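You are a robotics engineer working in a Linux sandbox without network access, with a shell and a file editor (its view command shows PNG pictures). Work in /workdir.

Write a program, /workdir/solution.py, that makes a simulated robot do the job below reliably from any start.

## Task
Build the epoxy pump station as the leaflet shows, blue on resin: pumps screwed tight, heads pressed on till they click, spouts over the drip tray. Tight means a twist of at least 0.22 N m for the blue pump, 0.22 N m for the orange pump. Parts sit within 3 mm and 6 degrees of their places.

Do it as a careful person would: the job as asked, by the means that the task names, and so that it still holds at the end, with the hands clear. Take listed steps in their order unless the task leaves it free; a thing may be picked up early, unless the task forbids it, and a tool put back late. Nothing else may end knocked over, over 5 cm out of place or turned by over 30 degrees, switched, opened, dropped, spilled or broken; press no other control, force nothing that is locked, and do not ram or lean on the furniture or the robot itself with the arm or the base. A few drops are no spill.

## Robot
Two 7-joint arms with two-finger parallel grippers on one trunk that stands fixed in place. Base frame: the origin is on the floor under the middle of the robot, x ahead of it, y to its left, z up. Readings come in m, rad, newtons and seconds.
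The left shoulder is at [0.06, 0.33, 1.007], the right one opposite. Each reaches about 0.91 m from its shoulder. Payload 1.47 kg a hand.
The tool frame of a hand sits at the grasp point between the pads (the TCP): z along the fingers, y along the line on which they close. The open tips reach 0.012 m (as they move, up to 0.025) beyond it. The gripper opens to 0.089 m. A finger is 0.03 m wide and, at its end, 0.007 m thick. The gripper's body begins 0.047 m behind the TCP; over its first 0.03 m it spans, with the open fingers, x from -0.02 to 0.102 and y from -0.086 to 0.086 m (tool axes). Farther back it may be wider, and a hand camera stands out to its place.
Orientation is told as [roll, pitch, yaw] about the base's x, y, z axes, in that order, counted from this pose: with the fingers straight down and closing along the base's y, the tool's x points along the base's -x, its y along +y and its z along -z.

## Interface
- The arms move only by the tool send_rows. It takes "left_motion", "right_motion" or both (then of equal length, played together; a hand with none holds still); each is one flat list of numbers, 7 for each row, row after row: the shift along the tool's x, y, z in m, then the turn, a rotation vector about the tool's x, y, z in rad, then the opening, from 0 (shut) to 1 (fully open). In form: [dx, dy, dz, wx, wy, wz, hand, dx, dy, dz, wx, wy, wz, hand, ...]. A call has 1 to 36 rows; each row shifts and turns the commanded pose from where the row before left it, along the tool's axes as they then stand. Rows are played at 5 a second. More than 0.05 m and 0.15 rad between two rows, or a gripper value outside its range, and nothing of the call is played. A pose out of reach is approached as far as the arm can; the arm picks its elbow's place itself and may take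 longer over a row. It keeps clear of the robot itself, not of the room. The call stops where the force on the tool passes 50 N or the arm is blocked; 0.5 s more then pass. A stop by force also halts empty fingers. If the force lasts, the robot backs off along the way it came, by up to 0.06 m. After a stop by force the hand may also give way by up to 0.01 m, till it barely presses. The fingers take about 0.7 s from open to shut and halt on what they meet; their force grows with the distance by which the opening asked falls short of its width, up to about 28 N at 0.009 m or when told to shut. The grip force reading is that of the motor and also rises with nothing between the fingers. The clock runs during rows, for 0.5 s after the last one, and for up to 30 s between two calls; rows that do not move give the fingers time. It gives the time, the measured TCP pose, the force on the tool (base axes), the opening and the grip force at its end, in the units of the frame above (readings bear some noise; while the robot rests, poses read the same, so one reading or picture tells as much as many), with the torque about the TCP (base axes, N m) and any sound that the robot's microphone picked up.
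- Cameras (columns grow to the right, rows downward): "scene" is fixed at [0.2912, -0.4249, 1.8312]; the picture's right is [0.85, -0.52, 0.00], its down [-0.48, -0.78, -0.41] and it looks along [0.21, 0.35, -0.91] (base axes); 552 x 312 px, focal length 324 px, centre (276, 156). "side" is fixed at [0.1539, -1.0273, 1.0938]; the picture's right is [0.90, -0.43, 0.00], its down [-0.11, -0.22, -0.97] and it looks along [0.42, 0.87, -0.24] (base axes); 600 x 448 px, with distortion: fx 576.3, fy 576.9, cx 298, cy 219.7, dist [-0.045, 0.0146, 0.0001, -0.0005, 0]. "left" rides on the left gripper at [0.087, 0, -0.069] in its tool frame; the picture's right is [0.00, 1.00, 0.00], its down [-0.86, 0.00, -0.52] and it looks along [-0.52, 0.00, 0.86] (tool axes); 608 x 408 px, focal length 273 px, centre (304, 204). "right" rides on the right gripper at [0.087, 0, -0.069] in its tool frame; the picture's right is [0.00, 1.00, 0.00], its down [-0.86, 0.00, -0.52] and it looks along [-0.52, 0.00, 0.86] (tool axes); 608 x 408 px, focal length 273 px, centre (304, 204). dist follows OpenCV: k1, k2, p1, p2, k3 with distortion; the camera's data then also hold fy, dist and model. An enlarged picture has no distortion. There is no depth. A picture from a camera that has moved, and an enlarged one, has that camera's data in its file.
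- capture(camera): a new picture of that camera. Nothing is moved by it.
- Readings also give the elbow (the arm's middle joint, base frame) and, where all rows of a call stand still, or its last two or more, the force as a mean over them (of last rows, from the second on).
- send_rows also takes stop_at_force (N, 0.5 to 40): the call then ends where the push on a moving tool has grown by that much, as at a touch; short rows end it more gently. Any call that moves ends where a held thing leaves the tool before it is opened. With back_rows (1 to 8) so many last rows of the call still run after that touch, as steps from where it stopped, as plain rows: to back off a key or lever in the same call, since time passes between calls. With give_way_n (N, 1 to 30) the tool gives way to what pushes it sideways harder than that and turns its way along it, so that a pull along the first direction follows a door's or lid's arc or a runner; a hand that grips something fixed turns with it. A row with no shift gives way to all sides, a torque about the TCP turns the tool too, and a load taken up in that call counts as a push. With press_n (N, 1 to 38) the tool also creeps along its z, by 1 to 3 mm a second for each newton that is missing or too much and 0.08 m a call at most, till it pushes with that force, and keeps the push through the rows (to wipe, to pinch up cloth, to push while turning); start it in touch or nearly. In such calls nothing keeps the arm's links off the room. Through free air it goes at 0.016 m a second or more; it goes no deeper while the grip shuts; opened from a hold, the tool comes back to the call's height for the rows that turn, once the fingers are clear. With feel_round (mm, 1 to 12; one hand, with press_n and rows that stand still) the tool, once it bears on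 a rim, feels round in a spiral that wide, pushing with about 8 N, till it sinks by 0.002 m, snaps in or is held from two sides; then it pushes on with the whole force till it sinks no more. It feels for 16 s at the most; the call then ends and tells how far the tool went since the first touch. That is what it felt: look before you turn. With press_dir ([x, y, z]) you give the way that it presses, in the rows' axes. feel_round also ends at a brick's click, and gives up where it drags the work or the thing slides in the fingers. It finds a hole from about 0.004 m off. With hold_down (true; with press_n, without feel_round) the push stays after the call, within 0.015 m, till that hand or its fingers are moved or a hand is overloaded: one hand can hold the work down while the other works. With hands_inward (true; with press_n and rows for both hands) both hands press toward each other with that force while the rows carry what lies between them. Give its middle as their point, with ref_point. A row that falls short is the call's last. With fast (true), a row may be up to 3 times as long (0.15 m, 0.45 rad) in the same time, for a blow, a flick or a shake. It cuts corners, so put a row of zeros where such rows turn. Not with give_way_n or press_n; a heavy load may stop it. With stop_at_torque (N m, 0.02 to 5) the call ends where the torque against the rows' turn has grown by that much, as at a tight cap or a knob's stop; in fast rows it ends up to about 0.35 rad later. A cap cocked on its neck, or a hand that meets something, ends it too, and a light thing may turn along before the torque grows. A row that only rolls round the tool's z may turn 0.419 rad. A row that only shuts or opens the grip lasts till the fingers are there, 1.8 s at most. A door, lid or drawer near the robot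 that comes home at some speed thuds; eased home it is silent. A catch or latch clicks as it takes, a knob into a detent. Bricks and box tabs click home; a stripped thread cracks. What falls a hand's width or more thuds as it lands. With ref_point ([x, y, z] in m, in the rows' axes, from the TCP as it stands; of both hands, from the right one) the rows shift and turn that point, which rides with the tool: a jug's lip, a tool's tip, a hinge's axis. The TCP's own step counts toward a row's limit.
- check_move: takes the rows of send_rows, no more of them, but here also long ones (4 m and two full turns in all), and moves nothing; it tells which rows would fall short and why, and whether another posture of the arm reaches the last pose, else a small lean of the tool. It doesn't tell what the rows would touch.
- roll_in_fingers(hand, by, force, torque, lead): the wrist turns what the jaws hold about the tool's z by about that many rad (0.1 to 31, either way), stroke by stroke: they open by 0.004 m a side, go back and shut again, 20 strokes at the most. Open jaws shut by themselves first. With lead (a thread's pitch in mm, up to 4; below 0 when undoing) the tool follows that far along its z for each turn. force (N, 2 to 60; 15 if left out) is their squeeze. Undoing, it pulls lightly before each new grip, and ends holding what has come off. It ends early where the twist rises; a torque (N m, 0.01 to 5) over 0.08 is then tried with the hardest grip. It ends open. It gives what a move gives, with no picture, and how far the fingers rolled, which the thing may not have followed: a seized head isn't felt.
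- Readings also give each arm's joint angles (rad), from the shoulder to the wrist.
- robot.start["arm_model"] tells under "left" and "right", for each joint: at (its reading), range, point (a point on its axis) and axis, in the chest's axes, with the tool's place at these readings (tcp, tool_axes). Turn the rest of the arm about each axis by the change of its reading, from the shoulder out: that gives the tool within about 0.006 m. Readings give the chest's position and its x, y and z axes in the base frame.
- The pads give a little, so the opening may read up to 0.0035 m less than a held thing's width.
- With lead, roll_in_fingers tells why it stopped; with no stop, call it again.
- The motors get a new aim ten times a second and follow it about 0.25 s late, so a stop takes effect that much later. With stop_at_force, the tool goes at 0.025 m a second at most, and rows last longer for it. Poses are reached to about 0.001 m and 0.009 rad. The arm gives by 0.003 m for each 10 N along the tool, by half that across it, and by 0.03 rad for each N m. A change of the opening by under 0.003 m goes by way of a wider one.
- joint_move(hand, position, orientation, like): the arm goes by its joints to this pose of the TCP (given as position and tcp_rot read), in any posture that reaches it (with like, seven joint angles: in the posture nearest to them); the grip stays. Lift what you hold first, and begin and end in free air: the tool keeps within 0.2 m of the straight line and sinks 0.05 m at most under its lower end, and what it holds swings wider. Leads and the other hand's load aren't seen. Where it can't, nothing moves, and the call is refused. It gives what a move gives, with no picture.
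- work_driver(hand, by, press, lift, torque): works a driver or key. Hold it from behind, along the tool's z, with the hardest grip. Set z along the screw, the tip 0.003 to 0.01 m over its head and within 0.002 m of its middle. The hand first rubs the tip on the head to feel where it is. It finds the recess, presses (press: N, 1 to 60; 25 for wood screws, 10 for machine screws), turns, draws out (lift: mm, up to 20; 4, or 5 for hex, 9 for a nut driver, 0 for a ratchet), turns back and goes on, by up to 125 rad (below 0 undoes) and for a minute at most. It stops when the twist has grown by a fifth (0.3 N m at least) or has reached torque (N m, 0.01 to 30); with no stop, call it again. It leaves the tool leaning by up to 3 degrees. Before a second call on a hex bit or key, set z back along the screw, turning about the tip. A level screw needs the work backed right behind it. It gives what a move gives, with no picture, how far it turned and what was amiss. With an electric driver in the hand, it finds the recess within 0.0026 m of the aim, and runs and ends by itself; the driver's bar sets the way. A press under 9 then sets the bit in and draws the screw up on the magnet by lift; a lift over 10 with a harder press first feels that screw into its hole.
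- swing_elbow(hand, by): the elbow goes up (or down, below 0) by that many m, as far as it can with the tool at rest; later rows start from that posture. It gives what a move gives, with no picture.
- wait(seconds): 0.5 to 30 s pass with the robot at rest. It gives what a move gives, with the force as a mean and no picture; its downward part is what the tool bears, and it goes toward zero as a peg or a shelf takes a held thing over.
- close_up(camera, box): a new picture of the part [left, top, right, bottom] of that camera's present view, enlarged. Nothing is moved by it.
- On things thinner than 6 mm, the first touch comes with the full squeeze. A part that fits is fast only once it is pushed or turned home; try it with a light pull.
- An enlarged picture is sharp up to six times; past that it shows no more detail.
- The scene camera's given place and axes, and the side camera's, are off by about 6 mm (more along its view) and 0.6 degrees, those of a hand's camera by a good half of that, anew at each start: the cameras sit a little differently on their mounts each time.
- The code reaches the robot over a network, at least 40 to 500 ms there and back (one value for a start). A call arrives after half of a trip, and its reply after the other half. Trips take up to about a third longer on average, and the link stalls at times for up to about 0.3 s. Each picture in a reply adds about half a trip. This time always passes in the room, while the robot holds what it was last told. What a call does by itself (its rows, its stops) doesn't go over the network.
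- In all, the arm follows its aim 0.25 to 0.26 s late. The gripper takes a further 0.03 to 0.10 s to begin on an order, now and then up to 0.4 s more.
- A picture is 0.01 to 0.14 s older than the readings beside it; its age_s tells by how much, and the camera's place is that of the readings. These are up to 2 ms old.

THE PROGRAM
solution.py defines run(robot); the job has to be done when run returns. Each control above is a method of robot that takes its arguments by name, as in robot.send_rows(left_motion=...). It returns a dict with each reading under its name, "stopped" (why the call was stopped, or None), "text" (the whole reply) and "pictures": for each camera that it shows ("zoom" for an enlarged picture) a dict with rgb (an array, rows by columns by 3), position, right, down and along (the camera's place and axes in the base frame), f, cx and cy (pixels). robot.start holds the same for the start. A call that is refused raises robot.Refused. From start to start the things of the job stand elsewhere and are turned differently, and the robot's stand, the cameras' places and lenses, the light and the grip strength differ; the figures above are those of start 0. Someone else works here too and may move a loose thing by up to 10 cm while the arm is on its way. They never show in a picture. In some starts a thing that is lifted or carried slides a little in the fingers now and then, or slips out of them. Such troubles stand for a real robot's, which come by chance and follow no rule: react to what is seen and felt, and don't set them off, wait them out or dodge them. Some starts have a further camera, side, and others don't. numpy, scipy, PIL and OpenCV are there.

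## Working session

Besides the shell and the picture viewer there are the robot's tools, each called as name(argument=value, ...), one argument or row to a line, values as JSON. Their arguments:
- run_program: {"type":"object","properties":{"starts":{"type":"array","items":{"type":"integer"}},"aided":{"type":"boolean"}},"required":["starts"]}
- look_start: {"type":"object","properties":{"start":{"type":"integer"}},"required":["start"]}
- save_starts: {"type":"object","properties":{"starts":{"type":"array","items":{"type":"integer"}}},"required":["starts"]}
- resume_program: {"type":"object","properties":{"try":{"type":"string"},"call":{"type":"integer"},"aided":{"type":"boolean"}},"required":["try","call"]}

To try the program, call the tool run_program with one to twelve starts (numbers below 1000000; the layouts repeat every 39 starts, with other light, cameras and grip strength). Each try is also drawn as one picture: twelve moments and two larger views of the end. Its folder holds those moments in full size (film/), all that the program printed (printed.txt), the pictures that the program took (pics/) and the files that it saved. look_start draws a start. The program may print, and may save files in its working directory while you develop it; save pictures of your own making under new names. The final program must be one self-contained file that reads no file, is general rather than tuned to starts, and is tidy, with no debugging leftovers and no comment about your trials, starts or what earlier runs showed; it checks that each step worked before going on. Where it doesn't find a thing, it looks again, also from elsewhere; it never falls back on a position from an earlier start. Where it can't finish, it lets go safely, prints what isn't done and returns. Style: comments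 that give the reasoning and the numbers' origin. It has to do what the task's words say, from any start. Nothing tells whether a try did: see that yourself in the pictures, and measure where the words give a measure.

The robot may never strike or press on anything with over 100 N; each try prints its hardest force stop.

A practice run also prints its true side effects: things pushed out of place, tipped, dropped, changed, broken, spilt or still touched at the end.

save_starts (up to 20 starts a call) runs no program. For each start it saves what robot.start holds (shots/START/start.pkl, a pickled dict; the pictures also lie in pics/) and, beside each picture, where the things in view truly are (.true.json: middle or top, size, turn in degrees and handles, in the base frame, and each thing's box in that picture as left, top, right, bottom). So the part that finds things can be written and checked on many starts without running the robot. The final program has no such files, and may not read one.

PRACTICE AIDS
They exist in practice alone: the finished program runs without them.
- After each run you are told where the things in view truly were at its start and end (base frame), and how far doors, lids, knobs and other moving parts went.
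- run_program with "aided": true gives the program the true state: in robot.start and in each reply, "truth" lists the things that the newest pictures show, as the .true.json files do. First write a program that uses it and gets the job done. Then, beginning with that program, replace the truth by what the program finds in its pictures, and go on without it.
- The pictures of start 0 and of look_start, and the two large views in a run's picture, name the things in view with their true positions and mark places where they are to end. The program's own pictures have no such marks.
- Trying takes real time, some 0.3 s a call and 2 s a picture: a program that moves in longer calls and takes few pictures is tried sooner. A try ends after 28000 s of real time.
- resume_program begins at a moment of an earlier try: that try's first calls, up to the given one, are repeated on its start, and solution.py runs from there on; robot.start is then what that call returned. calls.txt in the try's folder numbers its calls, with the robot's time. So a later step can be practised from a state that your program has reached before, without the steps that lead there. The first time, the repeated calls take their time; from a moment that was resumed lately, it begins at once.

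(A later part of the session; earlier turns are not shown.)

```bash
cd /workdir && cat src/g_cell.py
```

```text
# ---------------------------------------------------------------------------
# The bench: what is where
# ---------------------------------------------------------------------------

# How far a part may be from where it was last seen, or from where it should be.
FLAT = loose(0.006, 0.006, 0, 0, 0, 0.08)
STANDING = loose(0.006, 0.006, 0.001, 0.004, 0.004, 0.08)
MOUNTED = loose(0.002, 0.002, 0.0005, 0.004, 0.004, 0.01)
JUST_PUT = loose(0.002, 0.002, 0.002, 0.01, 0.01, 0.03)
# The share of its outline that has to show before a part is believed.
CONVINCING = {"stand": 0.45, "tray": 0.35, "bottle": 0.35, "tube": 0.35, "pump": 0.45, "head": 0.45, "big tray": 0.42}
# Degrees: the span of turns that look different from above, and the step by which they are tried.
YAW_STEPS = {"stand": (360, 6), "tray": (180, 2.5), "bottle": (90, 6), "tube": (1, 1), "pump": (1, 1),
             "head": (360, 5), "big tray": (180, 2)}
SURVEY_HEIGHT = 1.16  # of the camera; the fingers then pass over the leaflet's top, at 1.005
# Heights of each part's foot over the stand's plate, when home.
SEAT_HEIGHTS = {"tray": 0, "bottle": 0, "tube": 0.0123, "pump": 0.1095, "head": 0.1595}
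THREAD = 0.0095  # a pump first bears this far above its seat: a good three turns of 3 mm


def any_way(part, pose):
    """The freedom of a part that has moved.  The stand stays flat, and a tray's roll doesn't show in its rim."""
    if part.kind == "stand":
        return FLAT
    return loose(0.005, 0.005, 0.005, 0.004 if part.kind == "tray" else 0.08, 0.08, 0.08, axes=pose)


class Bench:
    def __init__(self, robot):
        self.robot = robot
        self.arms = [Arm(robot, "left"), Arm(robot, "right")]
        self.busy = None  # the arm that is out over the bench
        self.stand = Part("stand", "", stand_shape())
        self.tray = Part("tray", "", tray_shape())
        self.bottles = {colour: Part("bottle", colour, bottle_shape(colour)) for colour in POCKETS}
        self.tubes = {colour: Part("tube", colour, tube_shape()) for colour in POCKETS}  # alike but for their bottle
        self.pumps = {colour: Part("pump", colour, pump_shape(colour)) for colour in POCKETS}
        self.heads = {colour: Part("head", colour, head_shape(colour)) for colour in POCKETS}
        # The plainest to see come first, so that the others aren't sought in their places.
        self.parts = [self.stand, self.tray, *self.bottles.values(), *self.tubes.values(),
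                      *self.heads.values(), *self.pumps.values()]
        self.mounted = []  # the parts that are done, and ride on the stand
        self.lost = []  # the parts that are not where they were last seen
        self.sockets = []  # in which the tubes were found standing
        self.fixed = Terrain()  # all that is no part of the job
        self.floor = np.zeros(MAP_SHAPE, np.uint8)  # where a part may be set down
        self.shifts = itertools.cycle((0, 0.06, -0.06))
        self.calibrated = False

    def others(self, *without):
        return [part for part in self.parts if part.pose is not None and part not in (*without, *self.lost)]

    def terrain(self, *without):
        return Terrain(self.fixed, self.others(*without))

    def beneath(self, part):
        below = {"tube": self.bottles, "pump": self.tubes, "head": self.pumps}.get(part.kind)
        return below[part.colour] if below else self.stand

    def seat(self, part):
        """Where the part belongs: on the axis of what is beneath it, turned as the stand is."""
        pose = self.stand.pose @ frame((*POCKETS.get(part.colour, TRAY_SEAT), PLATE_TOP + SEAT_HEIGHTS[part.kind]))
        below = self.beneath(part)
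        if below in self.mounted:
            pose[:2, 3] = apply(below.pose, [UP * below.corners[:, 2].max()])[0, :2]
        return pose

    def place(self, part, pose):
        for rider in self.mounted if part is self.stand else ():
            rider.pose = pose @ np.linalg.inv(part.pose) @ rider.pose
        part.pose = pose

    # ----- moving -----

    def park(self, arm):
        """By the joints, which also undoes any odd posture."""
        pose = arm.rest_pose()
        if arm.pose[2, 3] < 1.06 and arm is self.busy:
            self.travel(arm, pose)
        elif arm.pose[2, 3] < 1.06:  # as it was found, its last joint may be near either end stop
            arm.move(shifted(arm.pose, UP * (1.07 - arm.pose[2, 3])))
        try:
            arm.reply = self.robot.joint_move(hand=arm.side, position=pose[:3, 3].tolist(),
                                              orientation=[0.0, 0.0, float(wrap(tool_angles(pose)[0] - np.pi))],
                                              like=[-0.7, -0.4, 0, 2.0, 0, 1.5, 0])
        except self.robot.Refused:
            self.travel(arm, pose)

    def use(self, arm):
        """Only one arm is over the bench at a time."""
        if self.busy not in (None, arm):
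            self.park(self.busy)
        self.busy = arm

    def travel(self, arm, goal):
        """Parts are carried slowly and low, so that one that slips has not far to fall."""
        points = hand_skin(round(arm.gap, 3))
        if arm.held:
            points = np.vstack([points, apply(arm.hold, skin(arm.held.pieces, 0.006))])
        margin, step = (0.016, 0.02) if arm.held else (0.03, 0.04)
        # A lost part may be anywhere around its last place; the finished station is 0.2 m high.
        unknown = [Part("", "", [rod(0.22, 0, 0.2, None)], frame((*part.pose[:2, 3], BENCH))) for part in self.lost]
        terrain = Terrain(self.terrain(arm.held), unknown)
        stopped = arm.play(route(arm, goal, points, terrain, margin, step), still=1)
        if stopped:
            raise Trouble(f"the {arm.side} arm was stopped on its way: {stopped}")
        if np.linalg.norm(arm.pose[:3, 3] - goal[:3, 3]) > 0.012:
            raise Trouble(f"the {arm.side} arm fell short")

    # ----- looking -----

    def use_for_looking(self, arm):
        self.use(arm)
        if arm.opening < FULL_GAP:
            arm.set_fingers(FULL_GAP)

    def arm_for(self, point):
        return self.busy if point[1] * self.busy.sign > -0.1 else self.arms[int(point[1] < 0)]

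    def station(self, arm, x, y):
        """Three views, not in one line, so that edges of any direction tell their height."""
        self.use_for_looking(arm)
        views = []
        for dx, dy in ((-0.03, 0.06), (0.03, 0), (-0.03, -0.06)):
            self.travel(arm, arm.camera_pose([x + dx, y + dy * arm.sign, SURVEY_HEIGHT], 0, 0.42 if x < 0.55 else 0.6))
            views.append(arm.look())
        return views

    def survey(self):
        """Six stations that cover the bench, each time from a little elsewhere."""
        shift = next(self.shifts)
        left, right = self.arms
        places = ((left, 0.46, 0.4), (left, 0.65, 0.36), (left, 0.46, 0),
                  (right, 0.46, -0.4), (right, 0.65, -0.36), (right, 0.63, 0))
        return [self.station(arm, x + shift / 3, y + shift) for arm, x, y in places]

    def viewpoint(self, arm, target, heading, pixel, height):
        """A pose, about at that heading from the arm's own bearing, that shows the target near that pixel."""
        ray = np.r_[(np.array(pixel) - (arm.lens["cx"], arm.lens["cy"])) / arm.lens["f"], 1]
        poses, costs = [], []
        for turn, lean, back in itertools.product((0, *both_ways(0.3, 0.6)), np.arange(0, 0.8, 0.15), (0, 0.05, 0.1, 0.16, 0.24)):
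            pose = arm.camera_pose((0, 0, height), arm.bearing(target) + heading + turn, lean) @ arm.camera
            way = pose[:3, :3] @ ray
            pose[:2, 3] = target[:2] + way[:2] * (pose[2, 3] - target[2]) / min(way[2], -0.4)
            poses.append(shifted(pose, back * unit((arm.shoulder - target) * [1, 1, 0])) @ np.linalg.inv(arm.camera))
            costs.append(abs(turn) + abs(lean - 0.35) + 6 * back)
        poses = np.array(poses)
        u, v = arm.pixels(poses, target[None])[:, 0].T
        usable = (arm.slack(poses) > 0.005) & (poses[:, 1, 3] * arm.sign > -0.3) & (abs(u - 304) < 250) & (abs(v - 140) < 100)
        usable[usable] = self.terrain().headroom(poses[usable], hand_skin(FULL_GAP), [0.03])[0] > 0.02
        return poses[np.argmin(np.where(usable, costs, np.inf))] if usable.any() else None

    def close_views(self, arm, points, height=1.1):
        """Enlarged pictures of the points, with the hand turned both ways and from both sides."""
        self.use_for_looking(arm)
        views = []
        for heading, pixel in ((-1.7, (304, 170)), (0, (130, 130)), (0, (480, 130)), (1.7, (304, 170))):
            pose = self.viewpoint(arm, (points.min(0) + points.max(0)) / 2, heading, pixel, height)
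            if pose is not None:
                self.travel(arm, pose)
                views.append(arm.look(points))
        return views

    def calibrate(self, views):
        """Find how each camera sits on its mount: only the right seat makes all views of the stand agree."""
        (_, self.stand.pose), = Overhead(views).matches(self.stand, frame(UP * BENCH), np.radians(np.arange(0, 360, 6)), 1)
        for arm in self.arms[::-1]:
            own = [view for view in views if view.arm is arm] + self.close_views(arm, self.stand.placed)
            for reach in (0.014, 0.006, 0.003):
                self.stand.pose, shown = fit(self.stand, own, [], FLAT, reach, arm=arm)
            if shown < CONVINCING["stand"]:
                self.stand.pose, arm.mount = None, np.zeros(6)
                raise Trouble("the stand does not show clearly")
        self.calibrated = True

    def confirm(self, part, views, freedom, reach=0.006):
        """Measure a part where it is expected."""
        pose, shown = fit(part, views, self.others(part), freedom, reach)
        if shown < CONVINCING[part.kind]:
            raise Missing(part, "is not where it was")
        self.place(part, pose)

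    # ----- finding -----

    def candidates(self, part, others, overhead, rest, count=5):
        """Places where the part may be, resting like that, as (merit, pose)."""
        span, step = (360, 5) if tilt_of(rest) > 0.1 else YAW_STEPS[part.kind]
        taken = Terrain(parts=others).heights
        found = []
        for score, pose in overhead.matches(part, rest, np.radians(np.arange(0, span, step)), count):
            # Things may lie on the stand's plate or in the drip tray, but not inside each other.
            if score > (0.2 if part.kind == "stand" else 0.28) and taken[map_cells(pose[:3, 3])] < BENCH + 0.03:
                pose, shown = self.test(part, others, overhead.views, pose)
                found += [(score + shown, pose)] * (shown > 0.8 * CONVINCING[part.kind])
        return found

    def test(self, part, others, views, guess):
        """Fit the part near a guess, in the six nearest views that hold the place."""
        nearest = sorted(views, key=lambda view: np.linalg.norm(view.given[:2, 3] - guess[:2, 3]))
        views = [view for view in nearest if view.inside(view.project(guess[None, :3, 3]))[0]][:6]
        upright = loose(0.004, 0.004, 0.002, 0.01, 0.01, 0.06) if tilt_of(guess) < 0.1 else any_way(part, guess)
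        return fit(part, views, others, FLAT if part.kind in ("stand", "big tray") else upright, 0.005, guess)

    def label_colour(self, pose, views):
        """Which colour the bands show on a bottle in this pose."""
        bands = apply(pose, [side[:3, :3] @ (0.026, y, 0.084) for side in quarter_turns() for y in np.arange(-0.018, 0.02, 0.003)])
        warmth = 0
        for view in views:
            pixels = view.project(bands)
            facing = np.sum((bands - apply(pose, [UP * 0.084])) * unit(view.given[:3, 3] - bands), -1) > 0.012
            columns, rows = pixels[facing & view.inside(pixels)].round().astype(int).T
            warmth += np.clip(view.warmth[rows, columns], -0.2, 0.2).sum()
        return "orange" if warmth > 0 else "blue"

    def with_riders(self):
        """The stand and all that is on it, as one thing."""
        back = np.linalg.inv(self.stand.pose)
        return replace(self.stand, pieces=[Piece(apply(back @ part.pose, piece.corners), piece.colour)
                                           for part in (self.stand, *self.mounted) for piece in part.pieces])

    def find(self, part, overhead):
        """Find the part in these views: where it was, standing elsewhere, or else fallen.  True if it is found."""
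        sought, others = (self.with_riders(), self.others(part, *self.mounted)) if part is self.stand else (part, self.others(part))

        def ranked(found):
            return [pose for _, pose in sorted(found, key=lambda entry: -entry[0])
                    if part.kind != "bottle" or self.label_colour(pose, overhead.views) == part.colour]

        if part.pose is not None and part not in self.lost:
            pose, shown = self.test(sought, others, overhead.views, part.pose)
            if shown > CONVINCING[part.kind] + 0.1:
                self.place(part, pose)
                return True
            self.lost.append(part)
        found = self.candidates(sought, others, overhead, shifted(rests(part, 0)[0], UP * 0.002 * (part is not self.stand)))
        if part not in self.lost and ranked(found):
            part.pose = ranked(found)[0]
            return True
        if part is not self.stand:
            for rest, rise in itertools.product(rests(part, 0) + rests(part, 1) + rests(part, 2), (0.002, 0.01)):
                found += self.candidates(part, others, overhead, shifted(rest, UP * rise), 3) if tilt_of(rest) + rise > 0.005 else []
            for height in (0, THREAD):  # it may have dropped onto its seat
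                pose, shown = self.test(part, others, overhead.views, shifted(self.seat(part), UP * height))
                found += [(0.5 + shown, pose)] * (shown > CONVINCING[part.kind])
        return self.examine(part, sought, others, ranked(found))

    def examine(self, part, sought, others, poses):
        """From afar, the ways in which a part may lie look much alike; close views tell them apart."""
        for _ in range(3):
            if not poses:
                break
            middles = np.array([replace(sought, pose=pose).middle for pose in poses])
            near = np.linalg.norm(middles - middles[0], axis=1) < 0.06
            rivals, poses = list(itertools.compress(poses, near)), list(itertools.compress(poses, ~near))
            points = np.vstack([apply(pose, sought.corners) for pose in rivals])
            views = self.close_views(self.arm_for(middles[0]), points, max(1.06, points[:, 2].max() + 0.2))
            pose, shown = max((fit(sought, views, others, any_way(part, pose), 0.006, pose) for pose in rivals),
                              key=lambda entry: entry[1])
            if shown > CONVINCING[part.kind]:
                self.place(part, pose)
                self.lost = [other for other in self.lost if other is not part]
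                return True
        return False

    def map_clutter(self, stations, overhead):
        """Everything that is not a part of the job goes into the fixed terrain."""
        known, big_tray = [], Part("big tray", "", big_tray_shape())
        for _, pose in sorted(self.candidates(big_tray, [], overhead, frame(UP * BENCH), 8), key=lambda entry: -entry[0]):
            if len(known) < 2 and all(np.linalg.norm(pose[:2, 3] - tray.pose[:2, 3]) > 0.18 for tray in known):
                known.append(replace(big_tray, pose=pose))
        # Between things that stand on the bench there is surely bench.
        footprints = np.vstack([thing.placed for thing in known + self.others()])
        cv2.fillConvexPoly(self.floor, cv2.convexHull(np.c_[map_cells(footprints)[::-1]].astype(np.int32)), 1)
        self.sockets += [Part("socket", "", [rod(0.01, 0, 0.042, None)], frame((*tube.pose[:2, 3], BENCH)))
                         for tube in self.others() if tube.kind == "tube" and not tube.fallen and tube.pose[2, 3] < BENCH + 0.008]
        points = relief_points(stations)
        leaflet = leaflet_pose(points)
        if leaflet is not None:
            known.append(Part("leaflet", "", leaflet_shape(), leaflet))
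        self.fixed = Terrain(parts=known + self.sockets)
        explained = Terrain(self.fixed, self.others()).around(0.014)[map_cells(points)] > BENCH
        # The few points above all clutter (0.12 m high) and off the leaflet are false matches.
        points = points[~explained & (points[:, 2] > BENCH + 0.012) & (points[:, 2] < BENCH + 0.15)]
        clutter = np.full(MAP_SHAPE, BENCH, np.float32)
        np.maximum.at(clutter, map_cells(points), points[:, 2] + 0.002)
        # Only edges were measured; closing the gaps between them fills in plain tops.
        clutter = cv2.morphologyEx(cv2.dilate(clutter, disc(0.002)), cv2.MORPH_CLOSE, disc(0.012))
        self.fixed.heights = np.maximum(self.fixed.heights, clutter)

    def take_stock(self):
        """Look over the whole bench, and find every part that is not yet mounted."""
        for arm in self.arms:
            self.park(arm)
        stations = self.survey()
        views = list(itertools.chain(*stations))
        if not self.calibrated:
            self.calibrate(views)
        overhead = Overhead(views)
        for part in self.parts:
            if part not in self.mounted:
                self.find(part, overhead)
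        self.map_clutter(stations, overhead)

    def search(self, part):
        """Look for a lost part around its last place."""
        last = part.pose[:2, 3]
        views = self.station(self.arm_for(last), *np.clip(last + (0.03, 0), (0.47, -0.5), (0.65, 0.5)))
        if not self.find(part, Overhead(views, np.clip([last - 0.25, last + 0.25], *WORK_AREA))):
            raise Trouble(f"the {part} was not found near its last place")
```

```bash
cd /workdir && cat src/d_vision.py src/e_search.py
```

```text
# ---------------------------------------------------------------------------
# Seeing: pictures of the hand cameras, and fitting a shape's outline to their edges
# ---------------------------------------------------------------------------

def ramp(values, zero, one):
    return np.clip((values - zero) / (one - zero), 0, 1)


def bench_colour(rgb):
    """The bench is the largest bright thing in any picture from above, so it serves as white."""
    pixels = rgb[::4, ::4].reshape(-1, 3).astype(np.float32)
    low, high = np.percentile(pixels.sum(1), [75, 95])
    return np.median(pixels[(pixels.sum(1) >= low) & (pixels.sum(1) <= high)], axis=0)


class View:
    def __init__(self, picture, arm):
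        self.arm = arm
        self.given = camera_frame(picture)
        self.focal, self.centre = picture["f"], np.array([picture["cx"], picture["cy"]]) - 0.5
        self.rgb = picture["rgb"]
        if arm.white is None:
            arm.white = bench_colour(self.rgb)
        balanced = self.rgb / arm.white
        self.light = balanced.mean(-1)
        self.warmth = balanced[..., 0] - balanced[..., 2]
        self.hand = arm.pose, hand_shape(arm.gap)[:4]  # only the fingers reach into the picture

    def camera(self, mount=None):
        mount = self.arm.mount if mount is None else mount
        return self.given @ frame(mount[:3], mount[3:])

    def project(self, points, mount=None):
        local = apply(np.linalg.inv(self.camera(mount)), points)
        return self.centre + self.focal * local[..., :2] / np.maximum(local[..., 2:], 1e-3)

    def first_met(self, pixels, solids):
        camera = self.camera()
        rays = np.c_[(pixels - self.centre) / self.focal, np.ones(len(pixels))] @ camera[:3, :3].T
        return cast(camera[:3, 3], rays, solids + [self.hand])[1]

    def inside(self, pixels, margin=2):
        return np.all((pixels > margin) & (pixels < np.array(self.light.shape[::-1]) - 1 - margin), axis=-1)

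    def clear_of_fingers(self):
        clear = np.ones(self.light.shape, np.float32)
        for piece in self.hand[1]:
            pixels = self.project(apply(self.hand[0], piece.corners)).clip(-4000, 4000)
            cv2.fillConvexPoly(clear, cv2.convexHull(pixels.astype(np.int32)), 0)
        return cv2.erode(clear, np.ones((9, 9)), borderValue=0)

    def busy(self):
        """How fast the light changes at each pixel."""
        image = np.log(self.light + 0.15)
        return np.hypot(cv2.Sobel(image, -1, 1, 0), cv2.Sobel(image, -1, 0, 1)) / 8

    def homography(self, height):
        """From a point (x, y) of the level plane at this height to its pixel."""
        lens = np.array([[self.focal, 0, self.centre[0]], [0, self.focal, self.centre[1]], [0, 0, 1]])
        return lens @ np.linalg.inv(self.camera())[:3] @ [[1, 0, 0], [0, 1, 0], [0, 0, height], [0, 0, 1]]

    def colours(self):
        """How blue and how orange each pixel is, from 0 to 1.  Brass and red lie close to orange in hue."""
        red, green, blue = cv2.split(cv2.GaussianBlur(self.rgb / self.arm.white, (0, 0), 0.6))
        warm = (red - blue) / (red + green + blue + 0.1)
        hue = (green - (red + blue) / 2) / np.maximum(np.abs(red - blue), 1e-3)
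        return {"blue": ramp(-warm, 0.07, 0.2) * ramp(hue, -0.45, -0.3) * ramp(hue, 0.2, 0.1),
                "orange": ramp(warm, 0.07, 0.2) * ramp(hue, -0.36, -0.26) * ramp(hue, 0.03, -0.02)}

    def outline(self, part, pose, others):
        """Points on the part where an edge should show, the outward normals in the picture, and their colours."""
        points, normals, owners = [], [], []
        for piece in (piece for piece in part.pieces if piece.colour):
            placed = apply(pose, piece.corners)
            pixels = self.project(placed)
            ring = cv2.convexHull(pixels.astype(np.float32), returnPoints=False).ravel()
            sides = np.roll(pixels[ring], -1, 0) - pixels[ring]
            ends = np.r_[0, np.cumsum(np.linalg.norm(sides, axis=1))]
            at = np.linspace(0, ends[-1], int(np.clip(ends[-1] / 5, 8, 120)), endpoint=False) + 1e-3
            side = np.clip(np.searchsorted(ends, at) - 1, 0, len(ring) - 1)
            share = ((at - ends[side]) / np.diff(ends)[side])[:, None]
            points.append((1 - share) * piece.corners[ring[side]] + share * piece.corners[np.roll(ring, -1)[side]])
            normals.append(unit(sides[side] @ [[0, -1], [1, 0]]))
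            owners += [piece] * len(at)
        points, normals, owners = np.vstack(points), np.vstack(normals), np.array(owners)
        pixels = self.project(apply(pose, points))
        solids = [(pose, part.pieces)] + [(other.pose, other.pieces) for other in others]
        keep = self.inside(pixels) & (self.first_met(pixels - 0.4 * normals, solids) == owners)
        colours = np.array([piece.colour for piece in owners])
        for away in (0.6, 2.5):  # no edge shows against the same colour, and none is trusted beside a finger
            beyond = self.first_met(pixels + away * normals, solids)
            keep &= [not piece or (piece.colour != colour and piece not in self.hand[1])
                     for piece, colour in zip(beyond, colours)]
        return points[keep], normals[keep], colours[keep]

    def edges(self, pixels, normals, colours, reach, scale):
        """Along each normal, the offset (px) of the best edge within reach, and its clearness from 0 to 1."""
        reach = max(2.0, reach * scale)
        step_blur, line_blur = 2 * max(1.0, 0.0003 * scale), 2 * max(1.0, 0.0007 * scale)  # in half pixels
        steps = np.arange(-np.ceil(reach + 2 * line_blur), np.ceil(reach + 2 * line_blur) + 0.1, 0.5)
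        along = (normals @ [[0, 1], [-1, 0]])[:, None]
        light, warmth = 0, 0
        for aside in (-1.5, 0, 1.5):
            grid = (pixels[:, None] + steps[:, None] * normals[:, None] + aside * along).astype(np.float32)
            light += cv2.remap(self.light, grid, None, cv2.INTER_LINEAR, borderMode=cv2.BORDER_REPLICATE) / 3
            warmth += cv2.remap(self.warmth, grid, None, cv2.INTER_LINEAR, borderMode=cv2.BORDER_REPLICATE) / 3
        rise, warming, bulge = (ndimage.gaussian_filter1d(profile, blur, axis=1, order=order) * blur**order
                                for profile, blur, order in
                                ((light, step_blur, 1), (warmth, step_blur, 1), (light, line_blur, 2)))
        colours = colours[:, None]
        response = np.select([colours == "blue", colours == "orange", colours == "dark", colours == "line"],
                             [warming, -warming, rise, -bulge], np.abs(rise))
        peak = (response >= np.roll(response, 1, 1)) & (response >= np.roll(response, -1, 1)) & (abs(steps) <= reach)
        best = np.argmax(np.where(peak, response * (1 - 0.7 * (steps / reach) ** 2), -1), axis=1).clip(1, len(steps) - 2)
        before, top, after = (response[np.arange(len(best)), best + k] for k in (-1, 0, 1))
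        offset = steps[best] + 0.25 * (after - before) / np.maximum(2 * top - before - after, 1e-6)
        return offset, ramp(top, 0.005, 0.02) * peak.any(1)


def loose(*spreads, axes=np.eye(4)):
    """Freedom to shift along and turn about the given axes, by about so much each."""
    return (np.kron(np.eye(2), axes[:3, :3]) * spreads)[:, np.array(spreads) > 0]


def fit(part, views, others, freedom, reach=0.004, guess=None, arm=None):
    """Lay the part's outline on the edges of the views.  Returns the pose and the share of outline confirmed.

    freedom holds as columns the twists (shift, turn; base axes) by which the part may be off, each about as
    large as it is likely to be.  With an arm, the seat of that arm's camera is fitted too.
    """
    guess = part.pose if guess is None else guess
    count = freedom.shape[1]
    mount_spread = np.repeat([0.004, 0.008], 3)  # the maker's tolerance
    state = np.r_[np.zeros(count), arm.mount / mount_spread if arm else []]

    def pose_at(state):
        twist = freedom @ state[:count]
        return shifted(frame(turn=twist[3:]) @ shifted(guess, -guess[:3, 3]), guess[:3, 3] + twist[:3])

    def misses(state):
        pose, mount = pose_at(state), state[count:] * mount_spread if arm else None
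        return np.concatenate([np.sum((view.project(apply(pose, points), mount) - targets) * normals, 1) / unit_px
                               for view, points, normals, targets, unit_px in matches])

    for scope in (reach, reach * 0.6, 0.0015, 0.001):
        matches, clearness = [], []
        pose = pose_at(state)
        for view in views:
            points, normals, colours = view.outline(part, pose, others)
            if len(points):
                placed = apply(pose, points)
                scale = view.focal / np.linalg.norm(placed.mean(0) - view.given[:3, 3])  # px per m
                pixels = view.project(placed)
                offsets, clear = view.edges(pixels, normals, colours, scope, scale)
                matches.append((view, points, normals, pixels + offsets[:, None] * normals,
                                max(0.5, max(0.0003, scope / 5) * scale)))
                clearness.append(clear)
        if not matches:
            return guess, 0.0
        clearness = np.concatenate(clearness)
        for _ in range(4):  # Gauss-Newton; neighbouring points err alike, hence the small weights
            miss = misses(state)
            slopes = np.array([(misses(state + 1e-3 * step) - miss) / 1e-3 for step in np.eye(len(state))])
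            weights = 0.2 * clearness / (1 + (miss / 1.5) ** 2) ** 2
            state = state - np.linalg.solve(slopes * weights @ slopes.T + np.eye(len(state)), slopes @ (weights * miss) + state)
        if arm:
            arm.mount = state[count:] * mount_spread
    return pose_at(state), float(np.sum(clearness * (np.abs(misses(state)) < 2)) / (len(clearness) + 10))


# ---------------------------------------------------------------------------
# Searching: the views are laid over each other on level planes, where only what truly lies
# at that height adds up, and compared with each shape's look from above.
# ---------------------------------------------------------------------------

CELL = 0.002
LEVEL = 0.006  # spacing of the planes: half of it shifts a slanting view by under one cell
WORK_AREA = np.array([[0.16, -0.74], [0.98, 0.70]])
BLUE, ORANGE, DARK, EDGE_COS, EDGE_SIN = range(5)


class Overhead:
    def __init__(self, views, area=WORK_AREA):
        self.views, self.corner = views, area[0]
        self.shape = tuple(np.ceil((area[1] - area[0]) / CELL).astype(int))
        self.layers, self.sources = {}, []
        for view in views:
            colours = view.colours()
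            light = view.light / np.percentile(view.light, 85)
            self.sources.append(cv2.merge([colours["blue"], colours["orange"], light.astype(np.float32),
                                           view.clear_of_fingers()]))

    def layer(self, level):
        """Blueness, orangeness, darkness and edge direction (as the double angle) over one plane."""
        if level not in self.layers:
            height = BENCH + level * LEVEL
            total, weights = np.zeros((5, *self.shape), np.float32), np.full(self.shape, 0.1, np.float32)
            x, y = (self.corner[k] + CELL * np.arange(self.shape[k], dtype=np.float32) for k in (0, 1))
            cells = np.array([[0, CELL, self.corner[0]], [CELL, 0, self.corner[1]], [0, 0, 1]])
            for view, source in zip(self.views, self.sources):
                blue, orange, light, seen = cv2.split(cv2.warpPerspective(
                    source, view.homography(height) @ cells, self.shape[::-1], flags=cv2.INTER_LINEAR | cv2.WARP_INVERSE_MAP))
                eye = view.given[:3, 3] - UP * height
                slant = ((x[:, None] - eye[0]) ** 2 + (y - eye[1]) ** 2) / eye[2] ** 2
                weight = (seen / (1 + slant) ** 4).astype(np.float32)  # slanting views see less and err more
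                along_x, along_y = (cv2.Sobel(np.log(light + 0.15), -1, 1 - k, k) / 8 for k in (1, 0))
                strength = along_x**2 + along_y**2 + 0.03**2
                total += weight * np.array([blue, orange, 1.5 * (1 - np.minimum(light, 1)),
                                            (along_x**2 - along_y**2) / strength, 2 * along_x * along_y / strength])
                weights += weight
            self.layers[level] = total / weights
        return self.layers[level]

    def matches(self, part, rest, yaws, count):
        """The best places for the part resting in one way, as (score, pose), the best first."""
        places, levels, channels, weights = pattern(part, rest)
        half = int(np.linalg.norm(places, axis=1).max() / CELL) + 2
        best, best_yaw = np.full(self.shape, -1, np.float32), np.zeros(self.shape)
        for yaw in yaws:
            turned = weights * np.exp(2j * yaw * (channels == EDGE_COS))
            cells = np.round(places @ frame(turn=UP * yaw)[:2, :2].T / CELL).astype(int) + half
            score = 0
            for level, channel in set(zip(levels, channels)):
                chosen = (levels == level) & (channels == channel)
                if np.abs(weights[chosen]).sum() < 0.02:
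                    continue
                kernel = np.zeros((2 * half + 1, 2 * half + 1), np.complex64)
                np.add.at(kernel, tuple(cells[chosen].T), turned[chosen])
                score += cv2.filter2D(self.layer(level)[channel], -1, kernel.real, borderType=cv2.BORDER_CONSTANT)
                if channel == EDGE_COS:
                    score += cv2.filter2D(self.layer(level)[EDGE_SIN], -1, kernel.imag, borderType=cv2.BORDER_CONSTANT)
            best_yaw[score > best] = yaw
            best = np.maximum(best, score)
        peaks = np.argwhere(best == ndimage.maximum_filter(best, 15))
        peaks = peaks[np.argsort(-best[tuple(peaks.T)])[:count]]
        return [(float(best[i, j]), frame((*(self.corner + CELL * np.array([i, j])), 0), UP * best_yaw[i, j]) @ rest)
                for i, j in peaks]


def from_above(pose, pieces, lower, shape, cell):
    """Heights of the top surface (minus infinity beside it) and the pieces there, over a grid."""
    grid = lower + cell * np.indices(shape).reshape(2, -1).T
    distance, met = cast(np.c_[grid, np.full(len(grid), 2.0)], np.tile(-UP, (len(grid), 1)), [(pose, pieces)])
    return (2.0 - distance).reshape(shape), met.reshape(shape)


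def pattern(part, rest):
    """The part's look from above, as weights on places, levels and channels; a perfect match scores about 1."""
    corners = apply(rest, part.corners)[:, :2]
    lower, cell = corners.min(0) - 0.0063, CELL / 2
    heights, met = from_above(rest, part.pieces, lower, ((corners.max(0) + 0.007 - lower) / cell).astype(int), cell)
    heights = np.maximum(heights, BENCH)
    colours = np.array([[piece.colour if piece else None for piece in row] for row in met])
    terms = []
    for colour, channel, sign in (("blue", BLUE, 1), ("orange", ORANGE, 1), ("dark", DARK, 1), ("white", DARK, -1)):
        inside = colours == colour
        # A large white face is no lighter than the bench, and a sliver isn't resolved.
        if ndimage.binary_erosion(inside).any() and not (colour == "white" and inside.sum() > 300):
            distance, nearest = ndimage.distance_transform_edt(~inside, return_indices=True)
            around = (distance > 1) & (distance < 5)
            terms.append((inside | around, np.maximum(heights, heights[tuple(nearest)]), channel,
                          sign * (inside / inside.sum() - around / around.sum())))
    relief = heights - 0.01 * (colours == "dark") * (heights > BENCH + 0.1)  # the mouth is a hole
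    brink = relief - ndimage.minimum_filter(relief, 3) > 0.004
    slope_x, slope_y = (ndimage.gaussian_filter(relief, 1.5, order) for order in ((1, 0), (0, 1)))
    terms.append((brink, heights, EDGE_COS, np.exp(2j * np.arctan2(slope_y, slope_x)) / brink.sum()))
    return (np.vstack([lower + cell * np.argwhere(mask) for mask, *_ in terms]),
            np.concatenate([np.round((tops[mask] - BENCH) / LEVEL).astype(int) for mask, tops, *_ in terms]),
            np.concatenate([np.full(mask.sum(), channel) for mask, _, channel, _ in terms]),
            np.concatenate([weights[mask] for mask, *_, weights in terms]) / len(terms))


def stereo_points(middle, neighbours):
    """Points in space on the edges and print that three views from nearby places all show."""
    def mean(image):
        return cv2.blur(image, (5, 5))

    def texture(view):  # at half size, which is fine enough for keeping clear of things
        image = cv2.pyrDown(np.log(view.light + 0.15))
        return image - cv2.GaussianBlur(image, (0, 0), 1.5)

    own, half = texture(middle), np.diag([0.5, 0.5, 1])
    sources = [cv2.merge([texture(view), view.clear_of_fingers()[::2, ::2]]) for view in neighbours]
    own_power = mean(own**2)
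    camera = middle.camera()
    eye = camera[2, 3]
    heights = eye - 1 / np.linspace(1 / (eye - BENCH + 0.02), 1 / (eye - BENCH - 0.29), 200)  # a third of a pixel apart
    likeness = np.zeros((len(heights), *own.shape), np.float32)
    for alike, height in zip(likeness, heights):
        back = np.linalg.inv(half @ middle.homography(height))
        for view, source in zip(neighbours, sources):
            other, seen = cv2.split(cv2.warpPerspective(source, half @ view.homography(height) @ back, own.shape[::-1],
                                                        flags=cv2.INTER_LINEAR | cv2.WARP_INVERSE_MAP))
            alike += seen * mean(own * other) / (own_power + mean(other**2) + 2e-5)  # 0.5 where the two are equal
    best, top = likeness.argmax(0), likeness.max(0)
    likeness[np.abs(np.arange(len(heights))[:, None, None] - best) <= 5] = 0
    sure = (top > 0.72) & (top > likeness.max(0) + 0.08)
    sure &= (middle.busy()[::2, ::2] > 0.03) & (middle.clear_of_fingers()[::2, ::2] > 0)
    rows, columns = np.nonzero(sure)
    rays = np.c_[(2 * np.c_[columns, rows] - middle.centre) / middle.focal, np.ones(len(rows))] @ camera[:3, :3].T
    return camera[:3, 3] + rays * ((heights[best[sure]] - eye) / rays[:, 2])[:, None]


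def relief_points(stations):
    """What stands on the bench, as points.  Each station is three views."""
    points = np.vstack([stereo_points(middle, (first, last)) for first, middle, last in stations])
    points = points[points[:, 2] > BENCH + 0.008]
    # A false match hangs in the air, where other views see plain bench through it, and mostly lies alone.
    seen, confirmed = 0, 0
    for view in itertools.chain(*stations):
        pixels = view.project(points)
        place = tuple(np.where(view.inside(pixels)[:, None], pixels, 0).round().astype(int).T[::-1])
        visible = view.clear_of_fingers()[place]
        seen += visible
        confirmed += visible * (cv2.dilate(view.busy(), np.ones((3, 3)))[place] > 0.015)
    points = points[confirmed >= 0.85 * seen]
    return points[cKDTree(points).query_ball_point(points, 0.012, return_length=True) >= 8]


def leaflet_pose(points):
    """The leaflet's sloping face is too high and too far to be seen whole, so it is laid through what is seen."""
    points = points[(points[:, 2] > BENCH + 0.025) & (np.abs(points[:, 1]) < 0.5)]
    best = []
    for yaw in np.radians(np.arange(-30, 30, 0.5)):
        local = points @ frame(turn=UP * yaw)[:3, :3]
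        feet = local[:, 0] - LEAFLET_SLANT * (local[:, 2] - BENCH)
        counts, edges = np.histogram(feet, np.arange(0.3, 1.2, 0.002))
        foot = edges[np.argmax(np.convolve(counts, np.ones(3), "same"))] + 0.001
        across = local[np.abs(feet - foot) < 0.003, 1]
        best.append((len(across), yaw, foot, across))
    count, yaw, foot, across = max(best, key=lambda entry: entry[0])
    if count < 200:
        return None
    starts = np.sort(across)
    first = np.argmax(np.searchsorted(starts, starts + 0.42) - np.arange(count))
    middle = np.percentile(across[(across >= starts[first]) & (across <= starts[first] + 0.42)], [1, 99]).mean()
    return frame(turn=UP * yaw) @ frame((foot, middle, BENCH))
```

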